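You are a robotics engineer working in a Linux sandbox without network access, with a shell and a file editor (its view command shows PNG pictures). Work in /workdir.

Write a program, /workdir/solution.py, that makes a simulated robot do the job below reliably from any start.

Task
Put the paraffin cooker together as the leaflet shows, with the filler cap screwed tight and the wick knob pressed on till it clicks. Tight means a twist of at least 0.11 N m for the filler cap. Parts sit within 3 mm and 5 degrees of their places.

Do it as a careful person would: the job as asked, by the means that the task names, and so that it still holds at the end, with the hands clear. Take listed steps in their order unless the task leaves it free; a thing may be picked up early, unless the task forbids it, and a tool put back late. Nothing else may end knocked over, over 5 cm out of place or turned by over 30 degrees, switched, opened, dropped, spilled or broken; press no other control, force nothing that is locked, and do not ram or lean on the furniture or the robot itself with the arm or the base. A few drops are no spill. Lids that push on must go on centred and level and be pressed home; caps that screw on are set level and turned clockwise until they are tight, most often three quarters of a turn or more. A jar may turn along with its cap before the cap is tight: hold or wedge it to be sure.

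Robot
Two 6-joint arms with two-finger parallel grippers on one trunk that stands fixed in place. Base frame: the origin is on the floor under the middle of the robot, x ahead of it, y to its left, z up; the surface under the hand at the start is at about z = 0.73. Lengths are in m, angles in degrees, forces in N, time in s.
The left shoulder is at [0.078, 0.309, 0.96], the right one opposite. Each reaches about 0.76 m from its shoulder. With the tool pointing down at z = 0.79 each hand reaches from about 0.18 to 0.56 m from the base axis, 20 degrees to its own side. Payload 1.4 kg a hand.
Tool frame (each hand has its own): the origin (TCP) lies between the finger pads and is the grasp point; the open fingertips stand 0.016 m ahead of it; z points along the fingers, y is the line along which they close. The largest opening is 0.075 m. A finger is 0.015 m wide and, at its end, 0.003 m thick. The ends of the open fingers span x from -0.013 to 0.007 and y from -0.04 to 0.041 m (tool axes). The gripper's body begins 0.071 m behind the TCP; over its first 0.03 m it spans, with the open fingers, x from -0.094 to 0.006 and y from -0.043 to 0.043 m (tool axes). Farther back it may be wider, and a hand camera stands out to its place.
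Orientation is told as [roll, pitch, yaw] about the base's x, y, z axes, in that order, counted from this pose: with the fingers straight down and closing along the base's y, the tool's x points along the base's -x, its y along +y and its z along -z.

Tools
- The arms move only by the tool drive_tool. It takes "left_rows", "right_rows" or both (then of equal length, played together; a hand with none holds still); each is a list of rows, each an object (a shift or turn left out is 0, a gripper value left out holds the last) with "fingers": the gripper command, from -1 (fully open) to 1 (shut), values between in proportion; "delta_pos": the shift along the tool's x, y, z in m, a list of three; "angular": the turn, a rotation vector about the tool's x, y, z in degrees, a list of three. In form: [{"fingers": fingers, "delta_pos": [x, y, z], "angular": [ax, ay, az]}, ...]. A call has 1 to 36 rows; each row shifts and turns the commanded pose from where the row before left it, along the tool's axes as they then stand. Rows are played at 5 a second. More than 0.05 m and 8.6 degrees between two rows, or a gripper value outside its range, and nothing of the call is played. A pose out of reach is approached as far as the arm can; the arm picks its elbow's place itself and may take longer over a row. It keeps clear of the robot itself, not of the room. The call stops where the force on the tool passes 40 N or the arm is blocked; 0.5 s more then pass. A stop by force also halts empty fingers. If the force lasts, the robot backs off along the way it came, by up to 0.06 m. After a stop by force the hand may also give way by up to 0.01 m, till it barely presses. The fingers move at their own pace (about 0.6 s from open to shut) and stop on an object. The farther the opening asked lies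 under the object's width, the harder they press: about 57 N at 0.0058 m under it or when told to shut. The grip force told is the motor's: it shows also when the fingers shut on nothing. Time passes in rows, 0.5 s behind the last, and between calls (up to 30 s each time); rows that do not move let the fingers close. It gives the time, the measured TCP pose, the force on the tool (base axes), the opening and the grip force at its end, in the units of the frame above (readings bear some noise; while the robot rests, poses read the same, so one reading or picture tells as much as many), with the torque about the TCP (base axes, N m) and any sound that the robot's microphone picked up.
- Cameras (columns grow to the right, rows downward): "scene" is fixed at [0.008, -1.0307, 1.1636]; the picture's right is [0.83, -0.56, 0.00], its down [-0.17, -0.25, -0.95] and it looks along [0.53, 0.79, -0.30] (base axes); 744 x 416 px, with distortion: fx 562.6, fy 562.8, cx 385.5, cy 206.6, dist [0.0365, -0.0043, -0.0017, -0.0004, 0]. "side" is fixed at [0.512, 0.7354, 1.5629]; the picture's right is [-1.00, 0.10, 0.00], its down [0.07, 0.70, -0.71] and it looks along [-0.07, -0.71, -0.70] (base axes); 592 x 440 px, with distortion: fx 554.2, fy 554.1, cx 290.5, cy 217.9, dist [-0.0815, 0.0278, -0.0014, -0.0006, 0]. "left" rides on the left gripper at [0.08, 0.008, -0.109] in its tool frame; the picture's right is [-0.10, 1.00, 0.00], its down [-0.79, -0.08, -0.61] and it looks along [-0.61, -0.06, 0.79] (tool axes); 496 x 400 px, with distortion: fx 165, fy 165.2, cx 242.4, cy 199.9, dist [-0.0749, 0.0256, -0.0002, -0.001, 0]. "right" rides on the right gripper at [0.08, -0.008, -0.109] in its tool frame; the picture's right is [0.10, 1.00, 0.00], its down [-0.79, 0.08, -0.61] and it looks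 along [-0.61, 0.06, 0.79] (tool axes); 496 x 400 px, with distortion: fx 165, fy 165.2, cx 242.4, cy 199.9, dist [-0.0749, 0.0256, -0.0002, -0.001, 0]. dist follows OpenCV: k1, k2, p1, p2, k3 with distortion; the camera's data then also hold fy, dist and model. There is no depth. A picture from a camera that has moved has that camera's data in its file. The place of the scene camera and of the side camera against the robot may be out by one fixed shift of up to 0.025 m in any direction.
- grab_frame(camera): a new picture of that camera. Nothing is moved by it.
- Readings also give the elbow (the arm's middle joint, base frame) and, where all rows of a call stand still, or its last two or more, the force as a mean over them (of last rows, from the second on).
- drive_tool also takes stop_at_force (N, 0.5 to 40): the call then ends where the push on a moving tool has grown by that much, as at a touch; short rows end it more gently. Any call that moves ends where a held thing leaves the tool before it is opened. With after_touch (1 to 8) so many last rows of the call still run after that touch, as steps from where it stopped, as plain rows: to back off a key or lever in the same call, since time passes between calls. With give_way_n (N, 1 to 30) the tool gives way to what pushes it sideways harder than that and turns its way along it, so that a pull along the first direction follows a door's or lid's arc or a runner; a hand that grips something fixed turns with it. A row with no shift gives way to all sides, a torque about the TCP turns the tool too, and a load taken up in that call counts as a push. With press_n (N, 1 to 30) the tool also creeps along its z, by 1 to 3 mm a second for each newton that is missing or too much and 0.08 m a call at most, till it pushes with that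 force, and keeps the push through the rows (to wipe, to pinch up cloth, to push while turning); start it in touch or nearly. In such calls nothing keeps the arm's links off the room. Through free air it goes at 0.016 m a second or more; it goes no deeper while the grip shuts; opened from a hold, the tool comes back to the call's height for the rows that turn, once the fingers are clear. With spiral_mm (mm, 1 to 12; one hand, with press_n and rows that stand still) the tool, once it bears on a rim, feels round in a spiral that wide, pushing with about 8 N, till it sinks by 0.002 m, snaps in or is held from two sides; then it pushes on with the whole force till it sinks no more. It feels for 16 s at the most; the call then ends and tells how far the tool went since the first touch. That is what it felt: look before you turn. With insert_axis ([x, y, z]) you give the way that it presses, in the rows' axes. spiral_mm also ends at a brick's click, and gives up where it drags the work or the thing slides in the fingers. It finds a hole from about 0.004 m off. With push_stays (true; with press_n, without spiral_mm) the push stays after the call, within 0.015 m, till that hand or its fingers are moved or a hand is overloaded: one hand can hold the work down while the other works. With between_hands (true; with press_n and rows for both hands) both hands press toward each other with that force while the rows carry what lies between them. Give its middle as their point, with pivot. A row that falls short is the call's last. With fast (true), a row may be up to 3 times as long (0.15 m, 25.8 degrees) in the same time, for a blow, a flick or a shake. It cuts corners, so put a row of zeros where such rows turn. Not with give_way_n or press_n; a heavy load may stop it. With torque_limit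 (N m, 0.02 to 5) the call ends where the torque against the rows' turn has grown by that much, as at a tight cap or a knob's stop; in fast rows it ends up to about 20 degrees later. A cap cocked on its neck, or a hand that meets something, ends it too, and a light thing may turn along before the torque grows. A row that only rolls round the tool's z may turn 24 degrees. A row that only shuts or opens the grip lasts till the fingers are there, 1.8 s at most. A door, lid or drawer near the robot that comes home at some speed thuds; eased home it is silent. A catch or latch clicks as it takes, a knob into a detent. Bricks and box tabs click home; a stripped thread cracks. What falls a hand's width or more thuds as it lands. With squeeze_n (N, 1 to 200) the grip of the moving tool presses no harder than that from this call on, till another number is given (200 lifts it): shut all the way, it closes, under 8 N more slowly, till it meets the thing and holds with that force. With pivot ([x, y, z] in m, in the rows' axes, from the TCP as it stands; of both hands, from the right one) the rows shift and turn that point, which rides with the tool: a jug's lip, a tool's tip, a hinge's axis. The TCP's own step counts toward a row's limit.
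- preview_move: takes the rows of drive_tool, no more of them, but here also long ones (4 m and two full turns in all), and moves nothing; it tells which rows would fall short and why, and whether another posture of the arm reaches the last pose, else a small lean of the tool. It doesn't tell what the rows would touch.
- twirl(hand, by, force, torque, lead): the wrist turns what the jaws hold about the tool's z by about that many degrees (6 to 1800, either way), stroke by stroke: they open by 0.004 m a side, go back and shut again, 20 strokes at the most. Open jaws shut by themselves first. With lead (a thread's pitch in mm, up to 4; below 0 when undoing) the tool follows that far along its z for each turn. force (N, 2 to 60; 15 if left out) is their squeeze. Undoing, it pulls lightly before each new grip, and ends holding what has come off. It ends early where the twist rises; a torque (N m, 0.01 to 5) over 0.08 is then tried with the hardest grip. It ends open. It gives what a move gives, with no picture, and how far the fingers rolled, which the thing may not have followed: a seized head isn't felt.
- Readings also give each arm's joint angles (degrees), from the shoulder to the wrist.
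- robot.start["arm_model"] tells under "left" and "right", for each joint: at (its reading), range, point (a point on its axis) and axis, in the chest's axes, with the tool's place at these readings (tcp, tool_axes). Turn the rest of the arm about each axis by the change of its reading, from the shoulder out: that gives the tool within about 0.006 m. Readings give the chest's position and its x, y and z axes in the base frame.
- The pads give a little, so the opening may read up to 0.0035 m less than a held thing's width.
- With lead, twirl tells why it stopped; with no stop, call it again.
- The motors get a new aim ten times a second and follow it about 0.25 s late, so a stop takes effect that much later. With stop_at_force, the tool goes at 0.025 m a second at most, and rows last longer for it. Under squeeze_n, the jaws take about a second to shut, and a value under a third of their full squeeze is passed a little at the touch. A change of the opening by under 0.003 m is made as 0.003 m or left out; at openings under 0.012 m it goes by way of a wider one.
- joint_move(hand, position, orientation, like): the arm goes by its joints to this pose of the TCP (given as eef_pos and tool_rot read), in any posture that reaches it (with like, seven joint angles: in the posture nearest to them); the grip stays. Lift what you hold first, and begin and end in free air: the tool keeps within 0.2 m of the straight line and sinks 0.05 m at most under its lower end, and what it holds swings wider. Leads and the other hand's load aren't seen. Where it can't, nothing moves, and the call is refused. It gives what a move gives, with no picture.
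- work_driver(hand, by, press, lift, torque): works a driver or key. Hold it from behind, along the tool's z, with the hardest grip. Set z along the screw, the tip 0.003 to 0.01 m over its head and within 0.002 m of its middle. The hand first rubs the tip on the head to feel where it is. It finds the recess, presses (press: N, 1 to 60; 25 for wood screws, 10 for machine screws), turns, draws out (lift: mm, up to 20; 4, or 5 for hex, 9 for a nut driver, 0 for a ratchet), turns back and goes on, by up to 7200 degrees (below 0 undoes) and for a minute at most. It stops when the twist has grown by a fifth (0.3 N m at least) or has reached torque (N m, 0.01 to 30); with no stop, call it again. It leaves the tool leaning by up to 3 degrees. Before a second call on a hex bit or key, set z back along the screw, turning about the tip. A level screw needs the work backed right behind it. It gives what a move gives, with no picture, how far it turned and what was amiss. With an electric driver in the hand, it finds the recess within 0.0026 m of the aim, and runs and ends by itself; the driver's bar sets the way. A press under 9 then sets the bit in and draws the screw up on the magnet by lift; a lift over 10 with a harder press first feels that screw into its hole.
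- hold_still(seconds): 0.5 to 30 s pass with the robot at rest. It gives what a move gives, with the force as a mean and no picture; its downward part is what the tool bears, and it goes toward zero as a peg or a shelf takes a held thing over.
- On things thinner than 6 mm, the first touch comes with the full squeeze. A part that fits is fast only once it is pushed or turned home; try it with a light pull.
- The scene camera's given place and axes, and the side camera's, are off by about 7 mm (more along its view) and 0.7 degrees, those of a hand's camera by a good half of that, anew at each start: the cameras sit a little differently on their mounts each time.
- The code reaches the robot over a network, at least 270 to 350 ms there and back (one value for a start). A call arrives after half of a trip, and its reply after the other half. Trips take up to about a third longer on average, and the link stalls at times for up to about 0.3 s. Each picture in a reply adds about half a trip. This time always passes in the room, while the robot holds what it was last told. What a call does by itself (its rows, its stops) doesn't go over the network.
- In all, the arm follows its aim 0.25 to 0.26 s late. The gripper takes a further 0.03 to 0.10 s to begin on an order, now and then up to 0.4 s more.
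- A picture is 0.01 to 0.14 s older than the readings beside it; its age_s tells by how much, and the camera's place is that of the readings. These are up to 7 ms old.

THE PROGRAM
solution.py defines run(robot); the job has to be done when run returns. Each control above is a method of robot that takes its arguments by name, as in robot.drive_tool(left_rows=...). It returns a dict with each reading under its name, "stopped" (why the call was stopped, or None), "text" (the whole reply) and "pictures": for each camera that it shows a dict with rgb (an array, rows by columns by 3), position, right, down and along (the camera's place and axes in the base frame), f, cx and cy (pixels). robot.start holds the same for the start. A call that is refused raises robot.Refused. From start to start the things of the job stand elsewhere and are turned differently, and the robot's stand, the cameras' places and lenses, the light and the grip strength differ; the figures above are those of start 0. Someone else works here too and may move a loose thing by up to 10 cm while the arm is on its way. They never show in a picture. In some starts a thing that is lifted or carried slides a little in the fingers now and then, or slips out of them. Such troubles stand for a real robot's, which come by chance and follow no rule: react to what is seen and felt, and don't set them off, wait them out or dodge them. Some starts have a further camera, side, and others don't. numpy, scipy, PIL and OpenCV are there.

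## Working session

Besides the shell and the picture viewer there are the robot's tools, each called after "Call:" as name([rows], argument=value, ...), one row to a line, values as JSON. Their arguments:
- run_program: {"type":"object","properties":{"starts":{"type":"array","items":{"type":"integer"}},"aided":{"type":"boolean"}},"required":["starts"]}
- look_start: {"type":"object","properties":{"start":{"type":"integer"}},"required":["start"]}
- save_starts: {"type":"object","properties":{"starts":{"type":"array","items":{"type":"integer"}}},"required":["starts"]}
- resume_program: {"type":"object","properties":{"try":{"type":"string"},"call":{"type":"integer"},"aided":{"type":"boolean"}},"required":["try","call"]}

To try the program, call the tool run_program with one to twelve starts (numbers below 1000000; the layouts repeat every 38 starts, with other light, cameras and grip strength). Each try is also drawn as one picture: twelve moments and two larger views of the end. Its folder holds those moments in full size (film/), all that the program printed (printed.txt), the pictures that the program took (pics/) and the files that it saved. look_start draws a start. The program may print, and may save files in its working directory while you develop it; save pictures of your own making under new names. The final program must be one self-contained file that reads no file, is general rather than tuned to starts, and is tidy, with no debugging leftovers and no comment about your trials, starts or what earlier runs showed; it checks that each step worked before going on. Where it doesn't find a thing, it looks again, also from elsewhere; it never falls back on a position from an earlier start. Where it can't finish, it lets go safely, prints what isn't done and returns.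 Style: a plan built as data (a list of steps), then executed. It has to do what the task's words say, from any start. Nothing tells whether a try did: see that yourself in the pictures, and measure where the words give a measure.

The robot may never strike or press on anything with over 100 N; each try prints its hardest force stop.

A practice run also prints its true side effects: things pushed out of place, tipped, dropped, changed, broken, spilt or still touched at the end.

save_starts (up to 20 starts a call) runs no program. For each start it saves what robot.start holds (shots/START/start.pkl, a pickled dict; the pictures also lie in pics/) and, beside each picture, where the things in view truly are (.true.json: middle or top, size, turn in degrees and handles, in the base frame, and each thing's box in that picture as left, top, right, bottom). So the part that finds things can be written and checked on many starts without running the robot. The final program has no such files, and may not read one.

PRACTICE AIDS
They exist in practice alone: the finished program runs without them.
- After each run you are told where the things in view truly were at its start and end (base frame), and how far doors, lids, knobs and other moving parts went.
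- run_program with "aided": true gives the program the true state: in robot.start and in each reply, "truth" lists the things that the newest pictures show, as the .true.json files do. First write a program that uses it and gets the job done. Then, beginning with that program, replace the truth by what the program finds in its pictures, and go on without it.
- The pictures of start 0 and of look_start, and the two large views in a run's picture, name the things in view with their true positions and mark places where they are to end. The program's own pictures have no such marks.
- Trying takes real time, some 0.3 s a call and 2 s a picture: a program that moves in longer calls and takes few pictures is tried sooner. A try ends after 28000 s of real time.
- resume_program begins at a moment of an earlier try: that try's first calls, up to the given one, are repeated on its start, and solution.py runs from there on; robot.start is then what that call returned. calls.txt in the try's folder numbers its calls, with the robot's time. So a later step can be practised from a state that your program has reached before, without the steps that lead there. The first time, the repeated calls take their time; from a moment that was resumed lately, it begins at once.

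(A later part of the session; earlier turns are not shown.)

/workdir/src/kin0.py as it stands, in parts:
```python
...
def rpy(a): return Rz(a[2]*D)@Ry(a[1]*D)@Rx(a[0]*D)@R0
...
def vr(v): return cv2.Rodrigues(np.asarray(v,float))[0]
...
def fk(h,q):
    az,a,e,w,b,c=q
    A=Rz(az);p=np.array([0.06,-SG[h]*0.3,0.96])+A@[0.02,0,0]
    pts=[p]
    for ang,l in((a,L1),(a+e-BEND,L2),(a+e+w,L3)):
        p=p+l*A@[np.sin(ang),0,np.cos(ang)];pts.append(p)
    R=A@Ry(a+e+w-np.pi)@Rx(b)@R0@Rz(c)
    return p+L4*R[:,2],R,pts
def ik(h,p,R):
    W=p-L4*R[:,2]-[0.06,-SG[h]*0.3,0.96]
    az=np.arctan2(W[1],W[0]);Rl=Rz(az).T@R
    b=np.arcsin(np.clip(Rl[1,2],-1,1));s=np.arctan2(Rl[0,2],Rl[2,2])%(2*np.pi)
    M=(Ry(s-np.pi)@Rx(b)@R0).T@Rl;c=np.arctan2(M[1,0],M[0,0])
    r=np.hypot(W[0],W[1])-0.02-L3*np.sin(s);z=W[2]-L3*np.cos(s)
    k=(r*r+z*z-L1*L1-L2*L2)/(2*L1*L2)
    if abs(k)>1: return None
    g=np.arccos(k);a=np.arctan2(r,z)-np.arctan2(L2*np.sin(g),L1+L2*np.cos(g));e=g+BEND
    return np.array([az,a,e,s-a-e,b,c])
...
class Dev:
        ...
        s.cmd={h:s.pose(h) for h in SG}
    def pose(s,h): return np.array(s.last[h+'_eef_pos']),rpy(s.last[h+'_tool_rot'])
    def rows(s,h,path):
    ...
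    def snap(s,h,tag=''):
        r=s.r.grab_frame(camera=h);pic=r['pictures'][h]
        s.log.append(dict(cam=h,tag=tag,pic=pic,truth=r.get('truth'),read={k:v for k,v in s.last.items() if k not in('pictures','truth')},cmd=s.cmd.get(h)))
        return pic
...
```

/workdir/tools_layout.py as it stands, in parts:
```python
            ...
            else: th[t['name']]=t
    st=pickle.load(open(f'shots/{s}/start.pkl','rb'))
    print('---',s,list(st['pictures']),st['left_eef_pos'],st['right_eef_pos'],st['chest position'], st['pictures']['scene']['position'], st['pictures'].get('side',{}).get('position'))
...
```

Call:
run_program(starts=[36,2,4], aided=true)

```text
start 36: the program ran to its end; ended at 117 s after 92 calls; force stops 0; side effects: none; picture: runs/004_start36/film.png
truly, at the start (base frame, m): cooker tank middle [0.384, -0.058, 0.773], turned -90.0 degrees; wick carrier middle [0.53, -0.042, 0.749], turned -99.0 degrees; inner flame tube middle [0.252, -0.424, 0.772], turned -36.0 degrees; outer flame tube middle [0.249, -0.299, 0.772], turned 71.0 degrees; burner jacket middle [0.404, -0.476, 0.777], turned 35.0 degrees; flame spreader middle [0.238, -0.189, 0.744], turned 12.0 degrees; filler strainer middle [0.577, 0.277, 0.746], turned 69.0 degrees; cooker leg middle [0.359, 0.335, 0.798], turned -90.0 degrees; cooker leg middle [0.404, 0.335, 0.798], turned -90.0 degrees; cooker leg middle [0.449, 0.335, 0.798], turned -90.0 degrees; cooker leg middle [0.494, 0.335, 0.798], turned -90.0 degrees; cooker top middle [0.408, 0.166, 0.744], turned -89.0 degrees; pot stand middle [0.428, -0.278, 0.745], turned -95.0 degrees; filler cap middle [0.233, 0.303, 0.741], turned -86.0 degrees; wick knob middle [0.246, 0.374, 0.739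], turned -153.0 degrees; cooker leaflet middle [0.671, -0.045, 0.863], turned -90.0 degrees
truly, at the end (base frame, m): cooker tank middle [0.384, -0.058, 0.773], turned -90.0 degrees; wick carrier middle [0.53, -0.042, 0.749], turned -99.0 degrees; inner flame tube middle [0.252, -0.424, 0.772], turned -36.0 degrees; outer flame tube middle [0.249, -0.299, 0.772], turned 71.0 degrees; burner jacket middle [0.404, -0.476, 0.777], turned 35.0 degrees; flame spreader middle [0.238, -0.189, 0.744], turned 12.0 degrees; filler strainer middle [0.577, 0.277, 0.746], turned 69.0 degrees; cooker leg middle [0.359, 0.335, 0.798], turned -90.0 degrees; cooker leg middle [0.404, 0.335, 0.798], turned -90.0 degrees; cooker leg middle [0.449, 0.335, 0.798], turned -90.0 degrees; cooker leg middle [0.494, 0.335, 0.798], turned -90.0 degrees; cooker top middle [0.408, 0.166, 0.744], turned -89.0 degrees; pot stand middle [0.428, -0.278, 0.745], turned -95.0 degrees; filler cap middle [0.233, 0.303, 0.741], turned -86.0 degrees; wick knob middle [0.246, 0.374, 0.739], turned -153.0 degrees; cooker leaflet middle [0.671, -0.045, 0.863], turned -90.0 degrees
truly, parts that move: blue mailer right inner wall turns from 90 (shut) to 0 (open) degrees: 0 at the start, 0 to 0 on the way, 0 at the end
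0478, 0.8964] rot [12.8, -32.9, -57.0] lag [-0.3 -0.7  0.4] [-0.7 -0.1 -0.3] F [1.9, -1.0, -0.1] M [0.0, 0.04, 0.0] open 0.0751 0.0
 t 70.3 pos [0.4287, 0.0163, 0.8814] rot [-1.9, -13.7, -45.2] lag [-0.4  0.8 -0.2] [-0.2 -0.2 -0.2] F [-2.2, 1.8, -0.6] M [0.02, -0.06, -0.02] open 0.0751 0.1
 t 72.4 pos [0.3745, -0.0158, 0.9298] rot [12.7, 0.0, -60.1] lag [-1.1  0.8 -2.3] [-0.5 -0.2 -0.2] F [-2.6, 4.1, -1.4] M [-0.05, 0.0, 0.0] open 0.0751 0.1
 t 75.1 pos [0.3188, -0.0447, 0.8966] rot [7.0, -38.2, -67.5] lag [-0.1  0.3 -1.4] [-0.   0.   0.1] F [1.1, -1.5, -0.6] M [0.02, 0.02, 0.01] open 0.0751 0.0
 t 77.2 pos [0.3613, -0.0688, 0.8713] rot [-2.4, -26.7, -86.3] lag [-1.9  0.5 -1.3] [-0.1 -0.1  0.1] F [-1.7, 1.4, 0.5] M [-0.02, -0.03, 0.0] open 0.0751 0.2
 t 79.6 pos [0.294, -0.059, 0.9171] rot [9.6, 0.7, -105.7] lag [-1.1  0.1 -1.9] [-0.7 -0.1 -0.2] F [1.1, -2.4, -0.2] M [-0.01, 0.04, 0.0] open 0.0751 0.2
 t 81.3 pos [0.3201, -0.0699, 0.9082] rot [5.9, 8.2, -107.3] lag [-3.8  1.2 -0.2] [-0.5 -0.  -0. ] F [-1.2, 3.6, -0.5] M [-0.01, 0.01, 0.0] open 0.0751 0.1
 t 84.2 pos [0.4187, 0.0017, 0.8841] rot [-14.7, -39.3, -92.5] lag [-1.   2.  -1.6] [ 0.1  0.  -0.2] F [2.7, -2.2, -0.4] M [0.06, 0.0, 0.0] open 0.0751 0.1
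 t 86.2 pos [0.3842, 0.0419, 0.9275] rot [-10.8, -34.4, -109.4] lag [-1.2  2.6 -2.1] [-0.4  0.1 -0.3] F [-0.4, 0.4, -0.9] M [0.03, -0.01, -0.03] open 0.0751 0.1
-1 t 91.8 pos [0.2692, -0.4642, 1.0214] rot [-1.8, -11.2, 0.3] lag [-10.8  -4.2  21.4] [-1.8  3.8 -0.1] F [0.2, -0.2, 0.4] M [-0.02, 0.03, 0.01] open 0.0751 0.2
-0.5 t 93.6 pos [0.2691, -0.4639, 1.0212] rot [-1.6, -11.4, 0.2] lag [-10.9  -3.9  21.2] [-1.6  3.6 -0.2] F [-1.3, -0.7, 1.1] M [0.0, 0.04, -0.01] open 0.0559 0.0
0 t 95.4 pos [0.2691, -0.4639, 1.0212] rot [-1.6, -11.4, 0.2] lag [-10.9  -3.9  21.2] [-1.6  3.6 -0.2] F [0.7, 0.7, 0.0] M [-0.01, -0.03, -0.03] open 0.0381 0.0
0.5 t 97.2 pos [0.2691, -0.4639, 1.0212] rot [-1.6, -11.4, 0.2] lag [-10.9  -3.9  21.2] [-1.6  3.6 -0.2] F [-0.1, 0.1, 1.0] M [0.01, 0.05, 0.02] open 0.0189 0.0
0.7 t 98.8 pos [0.2691, -0.4639, 1.0212] rot [-1.6, -11.4, 0.2] lag [-10.9  -3.9  21.2] [-1.6  3.6 -0.2] F [-0.4, 0.1, 0.4] M [-0.02, 0.01, -0.03] open 0.0111 0.0
1 t 100.6 pos [0.2691, -0.4639, 1.0212] rot [-1.6, -11.4, 0.2] lag [-10.9  -3.9  21.2] [-1.6  3.6 -0.2] F [-0.2, -0.1, 0.5] M [0.01, -0.03, 0.01] open 0.0 42.0
STOP None ['right hand out of reach, approached as far as the arm can: row 3 (row 3: the arm is stretched; short by 0.034 m and 0.0 degrees)']

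start 2: the program ran to its end; ended at 100 s after 82 calls; force stops 0; side effects: none; picture: runs/004_start2/film.png
truly, at the start (base frame, m): cooker tank middle [0.421, -0.006, 0.773], turned -87.0 degrees; wick carrier middle [0.311, 0.181, 0.749], turned 94.0 degrees; inner flame tube middle [0.259, -0.189, 0.772], turned -84.0 degrees; outer flame tube middle [0.263, -0.062, 0.772], turned 161.0 degrees; burner jacket middle [0.463, -0.379, 0.777], turned 177.0 degrees; flame spreader middle [0.323, -0.333, 0.744], turned -140.0 degrees; filler strainer middle [0.28, 0.235, 0.746], turned 80.0 degrees; cooker leg middle [0.41, 0.385, 0.798], turned -90.0 degrees; cooker leg middle [0.455, 0.385, 0.798], turned -90.0 degrees; cooker leg middle [0.5, 0.385, 0.798], turned -90.0 degrees; cooker leg middle [0.545, 0.385, 0.798], turned -90.0 degrees; cooker top middle [0.456, 0.225, 0.744], turned -91.0 degrees; pot stand middle [0.492, -0.217, 0.745], turned -90.0 degrees; filler cap middle [0.613, 0.421, 0.741], turned -100.0 degrees; wick knob middle [0.339, 0.447, 0.739], turned -74.0 degrees; candle pack middle [0.472, 0.498, 0.748], turned 0.0 degrees
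truly, at the end (base frame, m): cooker tank middle [0.421, -0.006, 0.773], turned -87.0 degrees; wick carrier middle [0.311, 0.181, 0.749], turned 94.0 degrees; inner flame tube middle [0.259, -0.189, 0.772], turned -84.0 degrees; outer flame tube middle [0.263, -0.062, 0.772], turned 161.0 degrees; burner jacket middle [0.463, -0.379, 0.777], turned 177.0 degrees; flame spreader middle [0.323, -0.333, 0.744], turned -140.0 degrees; filler strainer middle [0.28, 0.235, 0.746], turned 80.0 degrees; cooker leg middle [0.41, 0.385, 0.798], turned -90.0 degrees; cooker leg middle [0.455, 0.385, 0.798], turned -90.0 degrees; cooker leg middle [0.5, 0.385, 0.798], turned -90.0 degrees; cooker leg middle [0.545, 0.385, 0.798], turned -90.0 degrees; cooker top middle [0.456, 0.225, 0.744], turned -91.0 degrees; pot stand middle [0.492, -0.217, 0.745], turned -90.0 degrees; filler cap middle [0.613, 0.421, 0.741], turned -100.0 degrees; wick knob middle [0.339, 0.447, 0.739], turned -74.0 degrees; blue mailer right inner wall middle [0.357, 0.585, 0.731], turned to 0.0 degrees (shut 90.0, open 0.0)
truly, parts that move: blue mailer right inner wall turns from 90 (shut) to 0 (open) degrees: 0 at the start, 0 to 0 on the way, 0 at the end
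pen 0.0749 0.1
 t 62.8 pos [0.3871, 0.0039, 0.8751] rot [-5.7, -9.3, 6.0] lag [ 0.2  0.7 -1.7] [-0.  -0.2  0.2] F [1.6, -1.1, 0.1] M [-0.02, 0.04, -0.03] open 0.0749 0.0
 t 65.2 pos [0.378, 0.0261, 0.8749] rot [-0.7, -40.8, -2.9] lag [0.4 0.3 0. ] [-0.1  0.3  0. ] F [1.0, -1.3, 0.0] M [0.02, 0.01, 0.0] open 0.0749 0.1
 t 67.7 pos [0.3553, -0.0761, 0.9133] rot [9.8, -23.7, -41.4] lag [-0.2  1.   0.7] [-0.  -0.1  0.2] F [-2.2, 2.6, -1.3] M [-0.01, 0.02, -0.02] open 0.0749 0.0
 t 70.1 pos [0.4128, -0.0083, 0.9136] rot [-14.5, -1.0, -25.7] lag [0.3 0.7 2.1] [-0.  -0.2  0.2] F [-2.7, 2.4, -0.1] M [0.01, 0.02, -0.01] open 0.0749 0.0
 t 72.5 pos [0.372, -0.0342, 0.8971] rot [13.5, -13.5, -42.2] lag [-1.2  0.1  0.6] [-0.1 -0.   0.1] F [2.4, -2.8, 1.2] M [-0.04, 0.0, 0.01] open 0.0749 0.1
STOP None ['left hand out of reach, approached as far as the arm can: row 3 (row 3: joint 4 at its end (1 is at the shoulder); short by 0.016 m and 6.0 degrees)']
 t 74.3 pos [0.4105, -0.057, 0.8904] rot [0.3, -9.2, -38.5] lag [0. 0. 0.] [0. 0. 0.] F [0.3, 0.6, -0.6] M [0.0, 0.0, 0.0] open 0.0749 0.1
 t 76.5 pos [0.3709, 0.048, 0.9349] rot [-11.4, -28.7, -40.5] lag [ 2.9 -0.2 -1.6] [ 0.3  0.1 -0. ] F [1.7, -2.1, 0.9] M [0.02, -0.02, 0.03] open 0.0749 0.0
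 t 79.6 pos [0.3321, -0.0414, 0.8822] rot [8.1, 3.3, -79.7] lag [ 0.1  1.1 -0.2] [ 0.2  0.2 -0.1] F [1.4, -1.8, 0.1] M [0.01, 0.04, 0.02] open 0.0749 0.0
 t 82.4 pos [0.3944, 0.0579, 0.9351] rot [-5.9, -39.5, -81.5] lag [0.6 0.2 0.2] [0.5 0.1 0. ] F [1.5, -0.6, 0.1] M [0.01, -0.01, 0.01] open 0.0749 0.0
-1 t 87.2 pos [0.2743, -0.4637, 1.0208] rot [-2.0, -13.1, 0.2] lag [-5.7 -3.7 20.8] [-1.9  1.9 -0.3] F [-0.3, 1.2, 1.2] M [0.01, 0.01, -0.04] open 0.0749 0.1
-0.5 t 89.0 pos [0.2743, -0.4637, 1.0209] rot [-2.0, -13.1, 0.2] lag [-5.7 -3.7 20.9] [-1.9  1.9 -0.3] F [0.6, -0.5, 0.5] M [-0.01, 0.01, -0.01] open 0.0562 0.1
0 t 90.7 pos [0.2743, -0.4637, 1.0209] rot [-2.0, -13.1, 0.2] lag [-5.7 -3.7 20.9] [-1.9  1.9 -0.3] F [0.8, -0.8, -0.4] M [0.0, 0.02, 0.01] open 0.0378 0.0
0.5 t 92.6 pos [0.2743, -0.4636, 1.0208] rot [-2.0, -13.1, 0.2] lag [-5.7 -3.6 20.8] [-1.9  1.9 -0.3] F [0.0, 0.0, -0.2] M [0.0, 0.0, -0.02] open 0.0191 0.1
0.7 t 94.3 pos [0.2743, -0.4636, 1.0208] rot [-2.0, -13.1, 0.2] lag [-5.7 -3.6 20.8] [-1.9  1.9 -0.3] F [-0.2, 0.7, 0.8] M [0.03, 0.02, -0.01] open 0.0109 0.1
1 t 96.0 pos [0.2744, -0.4636, 1.0208] rot [-2.0, -13.1, 0.2] lag [-5.6 -3.6 20.8] [-1.9  1.9 -0.3] F [-0.3, 0.1, 0.4] M [-0.03, 0.03, 0.0] open 0.0 40.1

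start 4: the program ran to its end; ended at 100 s after 82 calls; force stops 0; side effects: none; picture: runs/004_start4/film.png
truly, at the start (base frame, m): cooker tank middle [0.376, -0.189, 0.773], turned -87.0 degrees; wick carrier middle [0.215, -0.223, 0.749], turned -127.0 degrees; inner flame tube middle [0.26, -0.552, 0.772], turned 42.0 degrees; outer flame tube middle [0.258, -0.47, 0.772], turned -179.0 degrees; burner jacket middle [0.357, -0.575, 0.777], turned -90.0 degrees; flame spreader middle [0.297, -0.344, 0.744], turned -78.0 degrees; filler strainer middle [0.529, -0.153, 0.746], turned 37.0 degrees; cooker leg middle [0.36, 0.185, 0.798], turned -90.0 degrees; cooker leg middle [0.405, 0.185, 0.798], turned -90.0 degrees; cooker leg middle [0.45, 0.185, 0.798], turned -90.0 degrees; cooker leg middle [0.495, 0.185, 0.798], turned -90.0 degrees; cooker top middle [0.437, 0.04, 0.744], turned -90.0 degrees; pot stand middle [0.442, -0.417, 0.745], turned -90.0 degrees; filler cap middle [0.23, 0.085, 0.741], turned 24.0 degrees; wick knob middle [0.248, 0.256, 0.739], turned -125.0 degrees; blue mailer right inner wall middle [0.307, 0.385, 0.731], turned to 0.0 degrees (shut 90.0, open 0.0)
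truly, at the end (base frame, m): cooker tank middle [0.376, -0.189, 0.773], turned -87.0 degrees; wick carrier middle [0.215, -0.223, 0.749], turned -127.0 degrees; inner flame tube middle [0.26, -0.552, 0.772], turned 42.0 degrees; outer flame tube middle [0.258, -0.47, 0.772], turned -179.0 degrees; burner jacket middle [0.357, -0.575, 0.777], turned -90.0 degrees; flame spreader middle [0.297, -0.344, 0.744], turned -78.0 degrees; filler strainer middle [0.529, -0.153, 0.746], turned 37.0 degrees; cooker leg middle [0.36, 0.185, 0.798], turned -90.0 degrees; cooker leg middle [0.405, 0.185, 0.798], turned -90.0 degrees; cooker leg middle [0.45, 0.185, 0.798], turned -90.0 degrees; cooker leg middle [0.495, 0.185, 0.798], turned -90.0 degrees; cooker top middle [0.437, 0.04, 0.744], turned -90.0 degrees; pot stand middle [0.442, -0.417, 0.745], turned -90.0 degrees; filler cap middle [0.23, 0.085, 0.741], turned 24.0 degrees; wick knob middle [0.248, 0.256, 0.739], turned -125.0 degrees; blue mailer right outer wall middle [0.307, 0.446, 0.731], turned to -0.0 degrees (shut 90.0, open 0.0)
truly, parts that move: blue mailer right inner wall turns from 90 (shut) to 0 (open) degrees: 0 at the start, 0 to 0 on the way, 0 at the end; blue mailer right outer wall turns from 90 (shut) to 0 (open) degrees: -0 at the start, -0 to -0 on the way, -0 at the end
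pos [0.3936, -0.1302, 0.9137] rot [4.7, -21.1, -56.8] lag [0. 0. 0.] [0. 0. 0.] F [1.3, -2.6, -1.0] M [0.02, -0.01, 0.0] open 0.0749 0.1
 t 70.8 pos [0.3709, -0.2016, 0.8834] rot [-6.3, -31.6, -61.6] lag [ 1.7 -2.7  2.5] [-0.9 -0.5 -0. ] F [-1.2, 3.8, -1.5] M [-0.03, -0.03, 0.03] open 0.0749 0.0
STOP None ["left hand out of reach, approached as far as the arm can: row 1 (row 1: the arm can't take that pose from this posture; short by 0.005 m and 2.0 degrees)"]
 t 72.3 pos [0.3572, -0.1978, 0.8841] rot [-3.9, -27.5, -65.2] lag [0. 0. 0.] [0. 0. 0.] F [0.3, -1.2, -0.2] M [-0.06, 0.01, 0.03] open 0.0749 0.0
STOP None ["left hand out of reach, approached as far as the arm can: row 1 (row 1: the arm can't take that pose from this posture; short by 0.024 m and 6.0 degrees)"]
 t 73.9 pos [0.3599, -0.1957, 0.8941] rot [-3.2, -28.0, -65.5] lag [0. 0. 0.] [0. 0. 0.] F [-0.3, 0.8, 0.8] M [-0.04, 0.02, -0.01] open 0.0749 0.0
 t 75.8 pos [0.3154, -0.1433, 0.9427] rot [8.3, -31.8, -75.4] lag [ 4.8 -2.8  2.5] [-0.8 -0.2  0.1] F [-1.1, 2.3, -0.4] M [-0.05, 0.0, -0.02] open 0.0749 0.0
 t 78.0 pos [0.4252, -0.1407, 0.8855] rot [2.7, -32.0, -65.5] lag [1.9 2.9 3. ] [0.5 0.2 0.2] F [-3.2, 3.4, -0.8] M [0.03, 0.01, 0.01] open 0.0749 0.2
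 t 79.7 pos [0.3985, -0.0895, 0.9125] rot [-6.0, -35.7, -68.5] lag [ 2.6  0.7 -0.5] [ 0.3 -0.3  0.5] F [1.4, -1.9, 0.1] M [0.02, 0.01, 0.02] open 0.0749 0.0
 t 81.9 pos [0.3276, -0.1141, 0.9458] rot [14.1, -35.9, -102.8] lag [ 2.4 -0.8  0.2] [0.1 0.1 0.1] F [2.0, -2.1, -0.5] M [-0.02, 0.03, -0.03] open 0.0749 0.0
-1 t 86.9 pos [0.2796, -0.4614, 1.0004] rot [-0.1, -15.1, -0.1] lag [-0.4 -1.4  0.4] [-0.1 -0.1 -0.1] F [-0.2, 0.7, -0.1] M [0.0, 0.01, -0.04] open 0.0749 0.1
-0.5 t 88.7 pos [0.2799, -0.4607, 1.0005] rot [-0.1, -15.0, -0.1] lag [-0.1 -0.7  0.5] [-0.1  0.  -0.1] F [-0.4, -0.2, -0.6] M [0.03, 0.01, 0.04] open 0.056 0.1
0 t 90.4 pos [0.2798, -0.4608, 1.0005] rot [-0.1, -15.0, -0.1] lag [-0.2 -0.8  0.5] [-0.1  0.  -0.1] F [0.0, -0.1, -0.3] M [-0.03, 0.02, 0.02] open 0.0381 0.1
0.5 t 92.1 pos [0.2797, -0.4609, 1.0005] rot [-0.1, -15.0, -0.1] lag [-0.3 -0.9  0.5] [-0.1  0.  -0.1] F [-0.1, 0.3, 0.9] M [0.02, 0.0, 0.0] open 0.0189 0.0
0.7 t 93.9 pos [0.2796, -0.461, 1.0005] rot [-0.1, -15.0, -0.1] lag [-0.4 -1.   0.5] [-0.1  0.  -0.1] F [-0.3, -0.6, -0.5] M [0.01, 0.0, 0.04] open 0.0109 0.0
1 t 95.6 pos [0.2796, -0.4611, 1.0005] rot [-0.1, -15.0, -0.1] lag [-0.4 -1.1  0.5] [-0.1  0.  -0.1] F [0.3, 0.0, 0.2] M [-0.02, 0.0, 0.01] open 0.0 39.5
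```

```bash
cd /workdir; sed -i 's/return p+L4\*R\[:,2\],R,pts/return p+L4*R[:,2]+0.044*R[:,0],R,pts/; s/W=p-L4\*R\[:,2\]-/W=p-L4*R[:,2]-0.044*R[:,0]-/' src/kin0.py; ls runs/004_start36; cat > rect.py <<'E'
import sys;sys.path.insert(0,'src')
from kin0 import *
def proj(c,P):
    X=(P-c['position'])@np.array([c['right'],c['down'],c['along']]).T
    x,y=X[...,0]/X[...,2],X[...,1]/X[...,2];k1,k2,p1,p2,_=c['dist'];r=x*x+y*y;k=1+k1*r+k2*r*r
    return np.stack([c['f']*(x*k+2*p1*x*y+p2*(r+2*x*x))+c['cx'],c['fy']*(y*k+p1*(r+2*y*y)+2*p2*x*y)+c['cy']],-1)
if __name__=='__main__':
    L=[e for e in pickle.load(open('runs/004_start36/log.pkl','rb')) if e['tag']=='leaf']
    out=[]
    for e in L:
        u,v=np.meshgrid(np.linspace(0.23,-0.23,920),np.linspace(0.33,-0.02,700))
        P=np.array([0.575,-0.045,0.73])+u[...,None]*[0,1,0]+v[...,None]*np.array([0.5,0,0.866])
        m=proj(e['pic'],P).astype('f4');out.append(cv2.remap(e['pic']['rgb'][...,::-1],m[...,0],m[...,1],cv2.INTER_CUBIC))
    cv2.imwrite('v/a.png',np.vstack([np.hstack([out[0],out[2]]),np.hstack([out[3],out[4]])]))
E
python3 rect.py
```

```text
calls.txt
film
film.png
log.pkl
pics
printed.txt
solution.py
```

View /workdir/v/a.png

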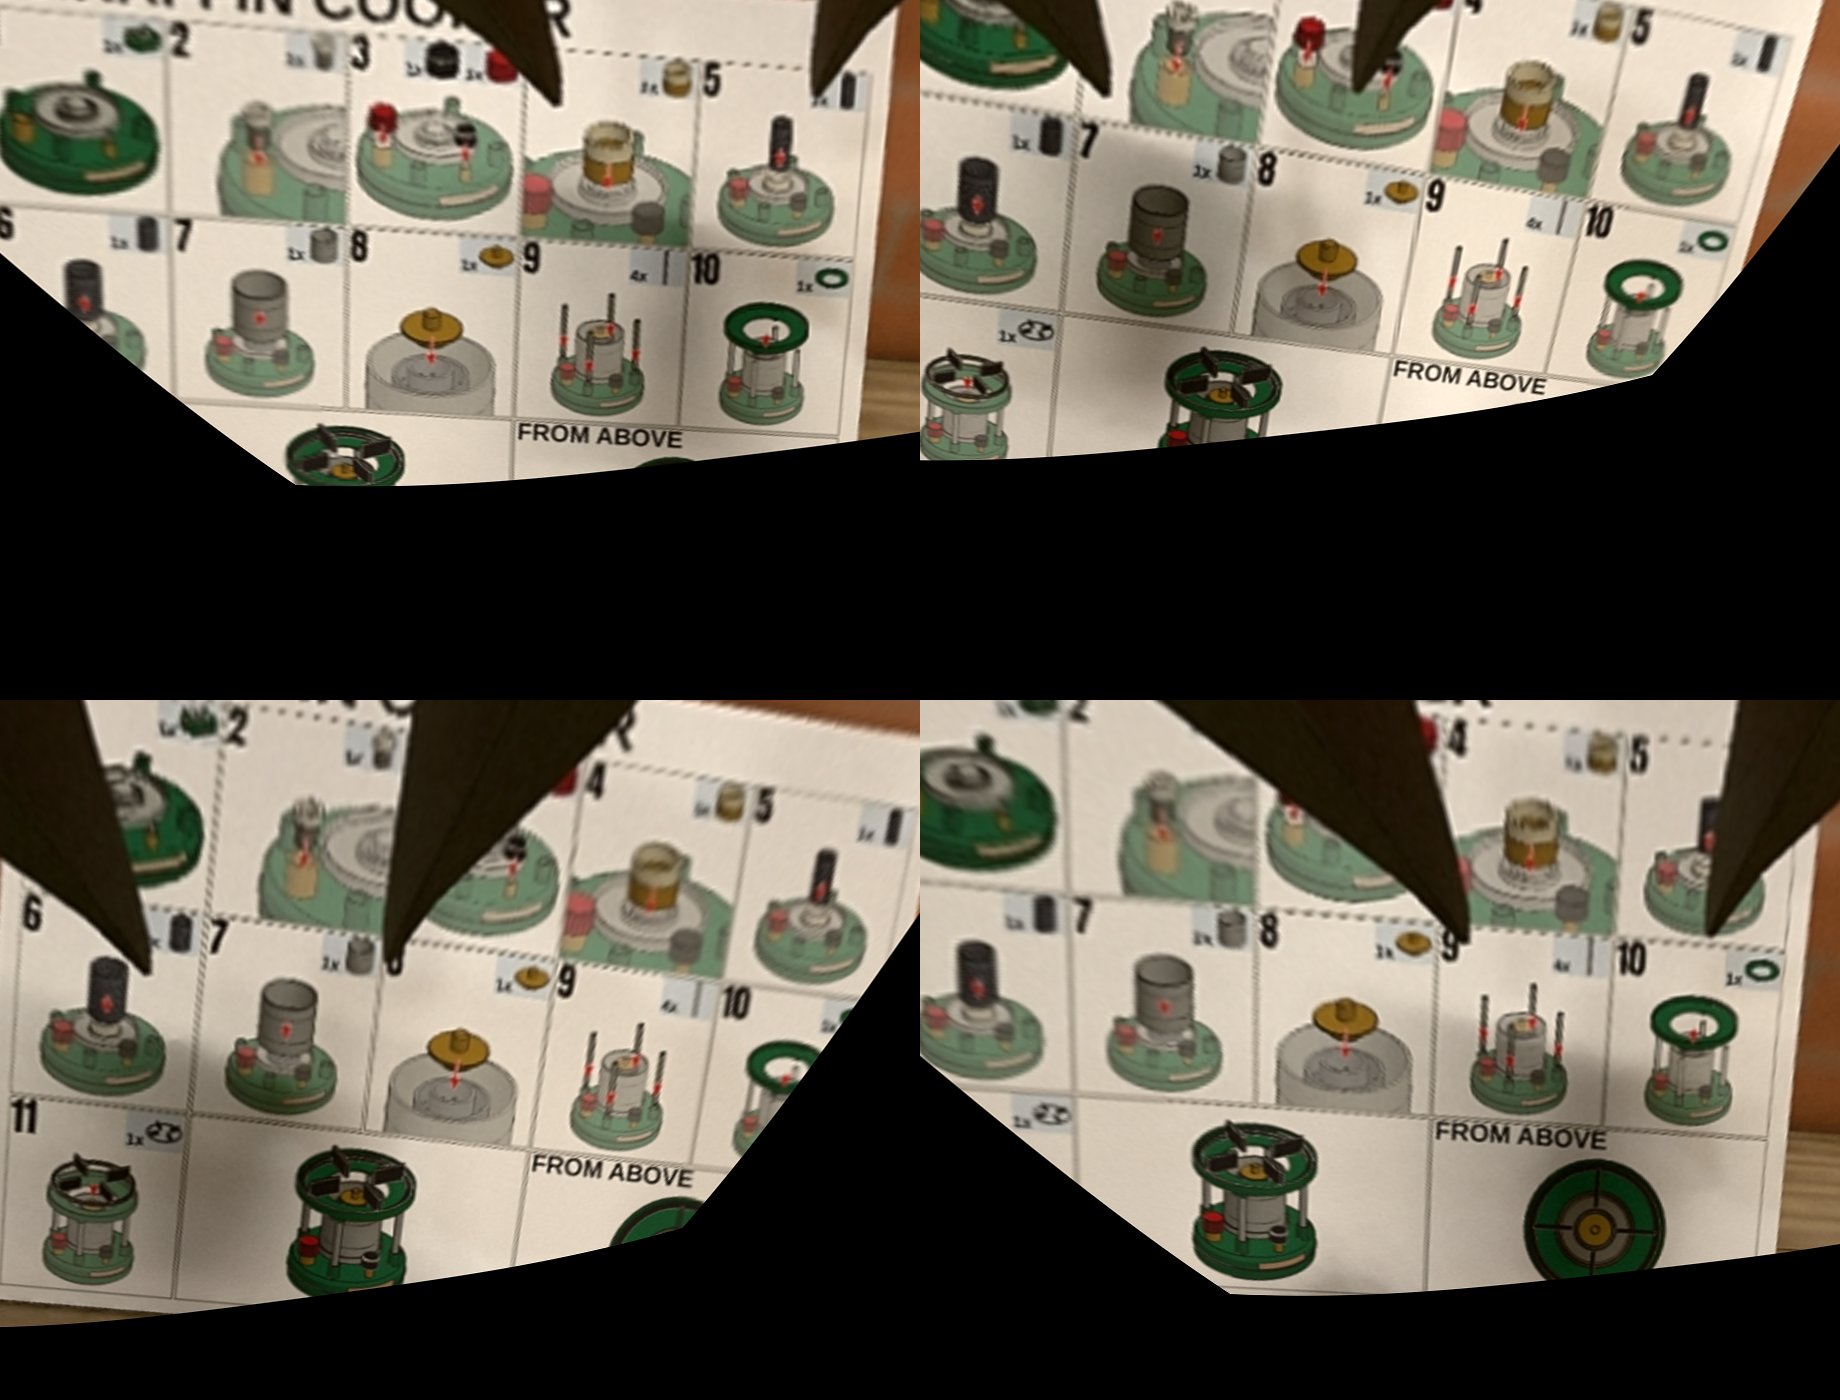

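```bash
cd /workdir; cat > t1.py <<'E'
from rect import *
import glob
out=[]
for run,c0 in(('004_start36',[0.384,-0.058,0.79]),('004_start2',[0.421,-0.006,0.79])):
    L=[e for e in pickle.load(open(f'runs/{run}/log.pkl','rb')) if e['tag']=='cal']
    L.sort(key=lambda e:np.linalg.norm(e['pic']['position']-c0))
    for e in L[:6]:
        c=e['pic'];z=np.array(c0)-c['position'];d=np.linalg.norm(z);z/=d;x=np.cross(z,[0,0,1]);x/=np.linalg.norm(x);y=np.cross(z,x)
        u,v=np.meshgrid(np.linspace(-.12,.12,480),np.linspace(-.12,.12,480))
        m=proj(c,c0+u[...,None]*x+v[...,None]*y).astype('f4');out.append(cv2.remap(c['rgb'][...,::-1],m[...,0],m[...,1],cv2.INTER_CUBIC))
cv2.imwrite('v/a.png',np.vstack([np.hstack(out[i:i+4]) for i in(0,4,8)]))
E
python3 t1.py
```

```text
(no output)
```

View /workdir/v/a.png

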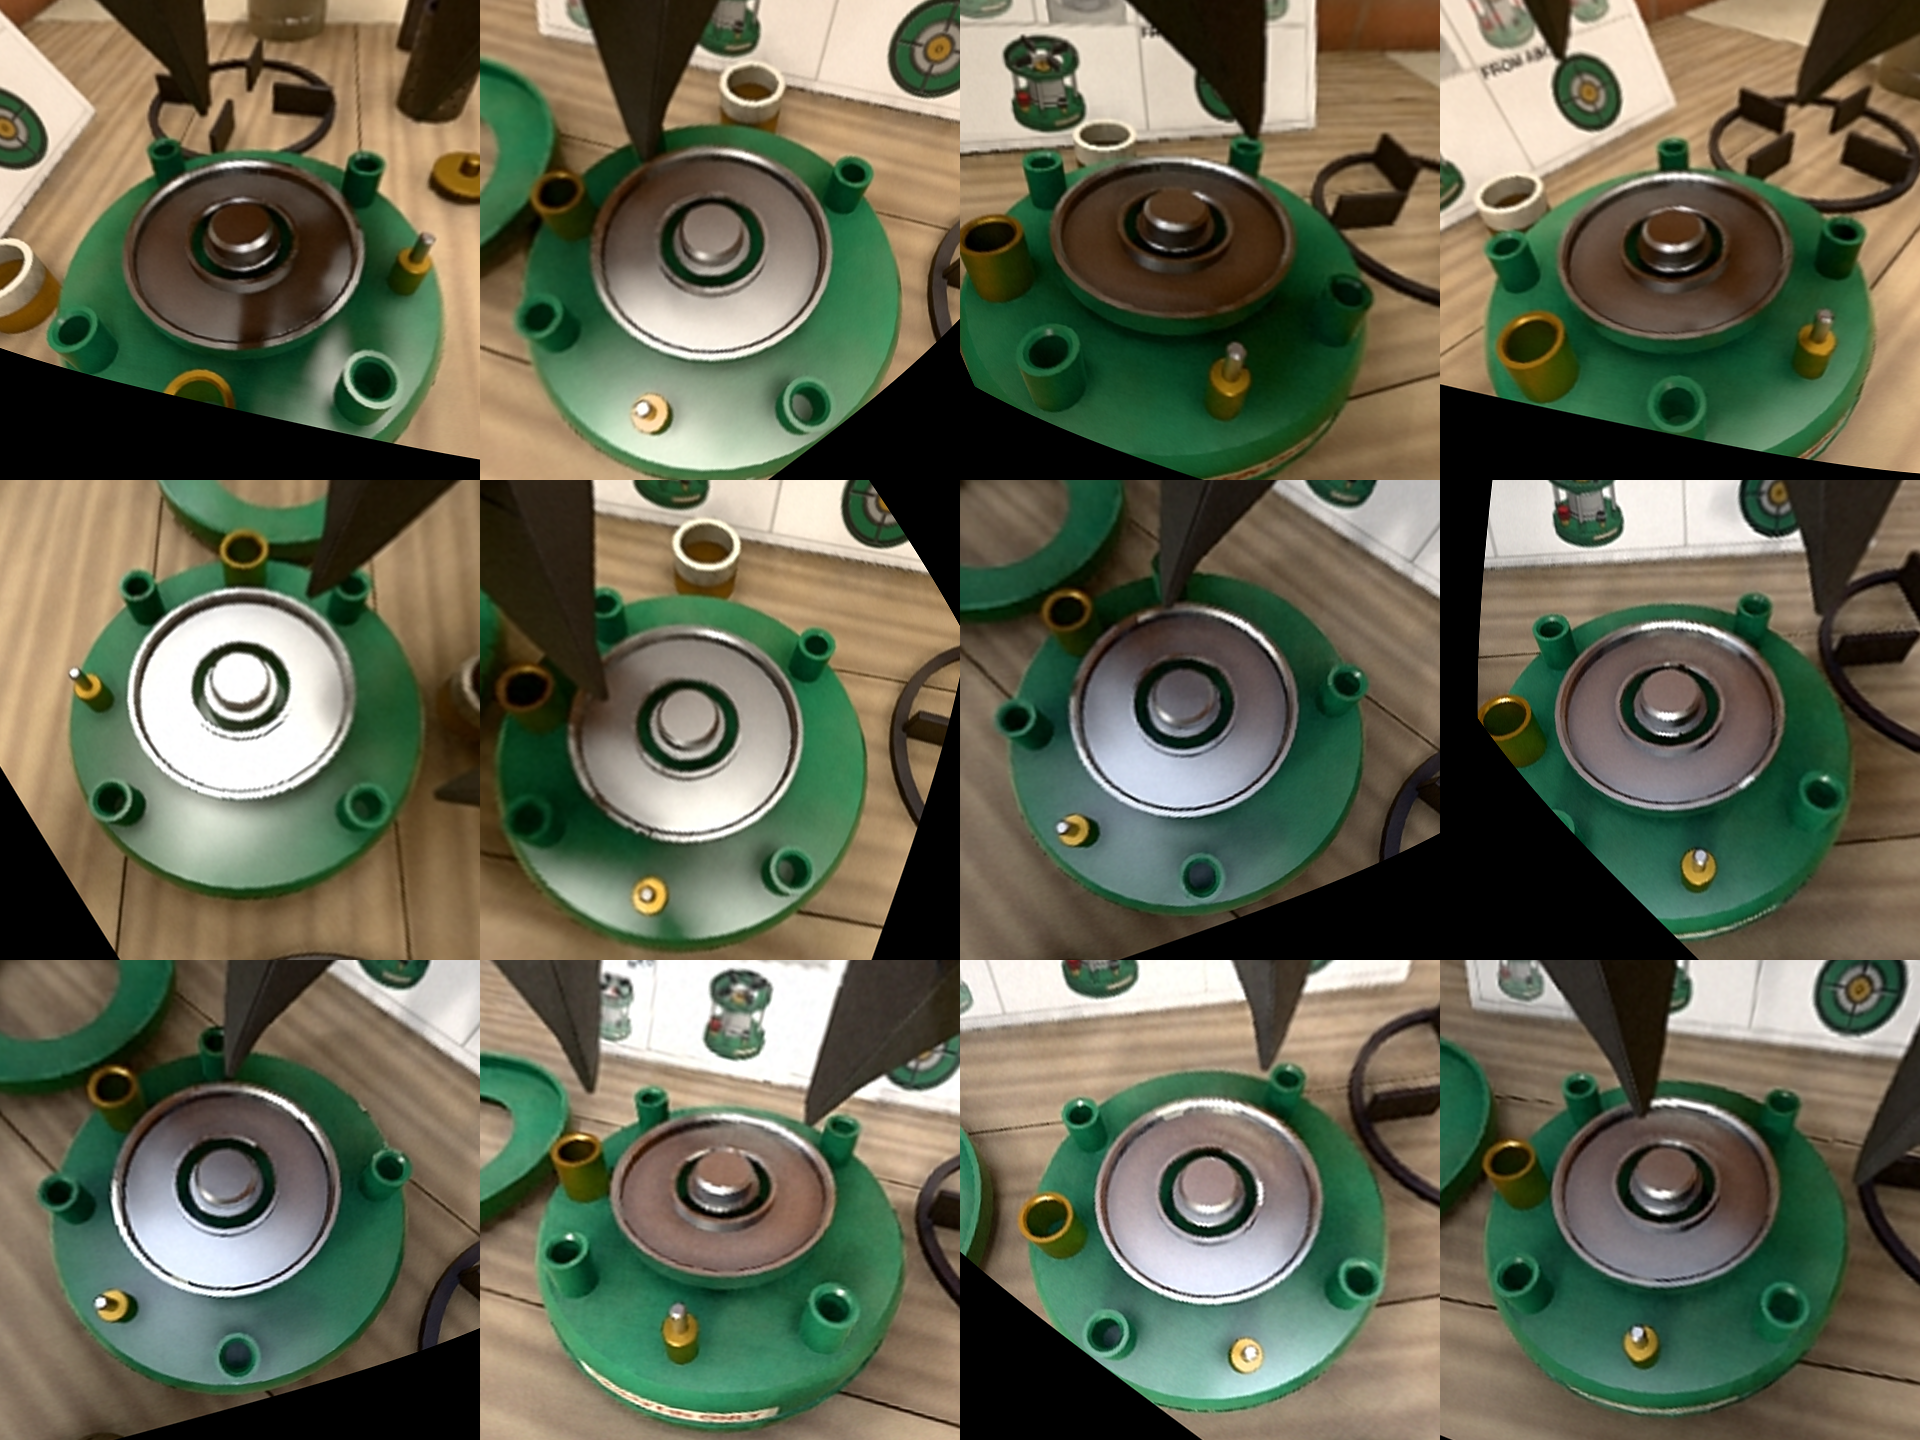

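```bash
cd /workdir; cat > t2.py <<'E'
from rect import *
from scipy.optimize import least_squares
c0=np.array([0.384,-0.058,0.79])
L=[e for e in pickle.load(open('runs/004_start36/log.pkl','rb')) if e['tag']=='cal']
L.sort(key=lambda e:np.linalg.norm(e['pic']['position']-c0))
O=[dict(boss=(241,224),sp=(426,240),A=(366,373),E=(73,328),B=(363,167),C=(165,152)),
dict(boss=(712,233),fi=(556,186),sp=(644,409),A=(541,315),B=(808,405),C=(852,173)),
dict(boss=(1177,204),fi=(992,232),sp=(1236,350),A=(1049,345),B=(1352,293),C=(1247,150),E=(1043,165)),
dict(boss=(1675,222),fi=(1530,337),sp=(1824,316),A=(1675,400),B=(1843,230),C=(1672,148),E=(1507,247)),
dict(boss=(240,680),fi=(244,547),sp=(73,673),A=(136,583),B=(113,803),C=(365,806),E=(350,585)),
dict(boss=(690,712),fi=(522,685),sp=(646,894),A=(528,821),B=(789,872),C=(815,641),E=(606,603))]
def res(x):
    a,zs,f,zf,s,zp=x[:6]
    P=dict(boss=[0,0,.086],fi=[0,f,zf],sp=[-s,0,zp],A=[-a,a,zs],B=[-a,-a,zs],C=[a,-a,zs],E=[a,a,zs]);out=[]
    for i,o in enumerate(O):
        c=L[i]['pic'];z=c0-c['position'];z/=np.linalg.norm(z);xx=np.cross(z,[0,0,1]);xx/=np.linalg.norm(xx);y=np.cross(z,xx)
        d=x[6+6*i:12+6*i]
        for k,(u,v) in o.items():
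            ray=c0+((u%480)/479-.5)*.24*xx+((v%480)/479-.5)*.24*y-c['position'];ray=vr(d[3:])@ray;ray/=np.linalg.norm(ray)
            out+=list(np.cross(ray,np.array(P[k])+[.384,-.058,.73]-c['position']-d[:3])/0.0007)
        out+=list(d[:3]/0.008)+list(d[3:]/0.05)
    return np.array(out)
r=least_squares(res,np.r_[.055,.066,.076,.075,.078,.082,np.zeros(36)])
print(r.x[:6],r.cost);print(np.round(r.x[6:].reshape(6,6)*[1e3,1e3,1e3,57,57,57],1),[e['cam'] for e in L[:6]])
# rectify at the height of the dish rim for the best top view
i=4;c=dict(L[i]['pic']);d=r.x[6+6*i:12+6*i];c['position']=c['position']+d[:3]
for k in('right','down','along'):c[k]=vr(d[3:])@c[k]
pickle.dump(r.x,open('v/x.pkl','wb'))
E
python3 t2.py
```

```text
[0.0548648  0.07769    0.0748314  0.08239601 0.07516755 0.08773562] 45.87782431035511
[[ -8.2  -7.3   0.8  -0.8  -3.2   1.6]
 [  4.5   1.2  -3.7  -1.1  -1.7   0.9]
 [  7.6 -11.2  -6.   -4.6   0.7   2.9]
 [ -6.3 -11.8  -1.4  -0.3  -3.7   1.6]
 [  2.6   4.4   6.3  -4.6   0.1   2.2]
 [ 18.   -5.1   3.7  -3.9   1.8   3. ]] ['left', 'left', 'right', 'left', 'right', 'right']
```

```bash
cd /workdir; cat > t3.py <<'E'
from rect import *
out=[]
def toolview(c,p,R,W=0.3,N=600,up=None):
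    c0=p+R@[-0.02,0,-0.08];z=c0-c['position'];z/=np.linalg.norm(z);x=np.cross(z,-R[:,2]);x/=np.linalg.norm(x);y=np.cross(z,x)
    u,v=np.meshgrid(np.linspace(-W/2,W/2,N),np.linspace(-W/2,W/2,N))
    m=proj(c,c0+u[...,None]*x+v[...,None]*y).astype('f4');im=cv2.remap(c['rgb'][...,::-1],m[...,0],m[...,1],cv2.INTER_CUBIC)
    im=(255*(im/255.)**0.55).astype('u1')
    cv2.putText(im,str(np.round(R.T@z,2)),(5,15),0,.5,(0,255,255));return im
for s,cam,h in((34,'scene','left'),(9,'scene','left'),(2,'scene','right'),(30,'scene','right')):
    st=pickle.load(open(f'shots/{s}/start.pkl','rb'))
    out.append(toolview(st['pictures'][cam],np.array(st[h+'_eef_pos']),rpy(st[h+'_tool_rot']),N=480))
L=[e for e in pickle.load(open('runs/004_start36/log.pkl','rb')) if e['tag']=='open']
o2=[cv2.resize((255*(L[i]['pic']['rgb'][150:350,110:370,::-1]/255.)**0.55).astype('u1'),(640,492),interpolation=cv2.INTER_CUBIC) for i in(0,2,5)]
cv2.imwrite('v/a.png',np.vstack([np.hstack(out),np.hstack(o2)]))
E
python3 t3.py
```

```text
(no output)
```

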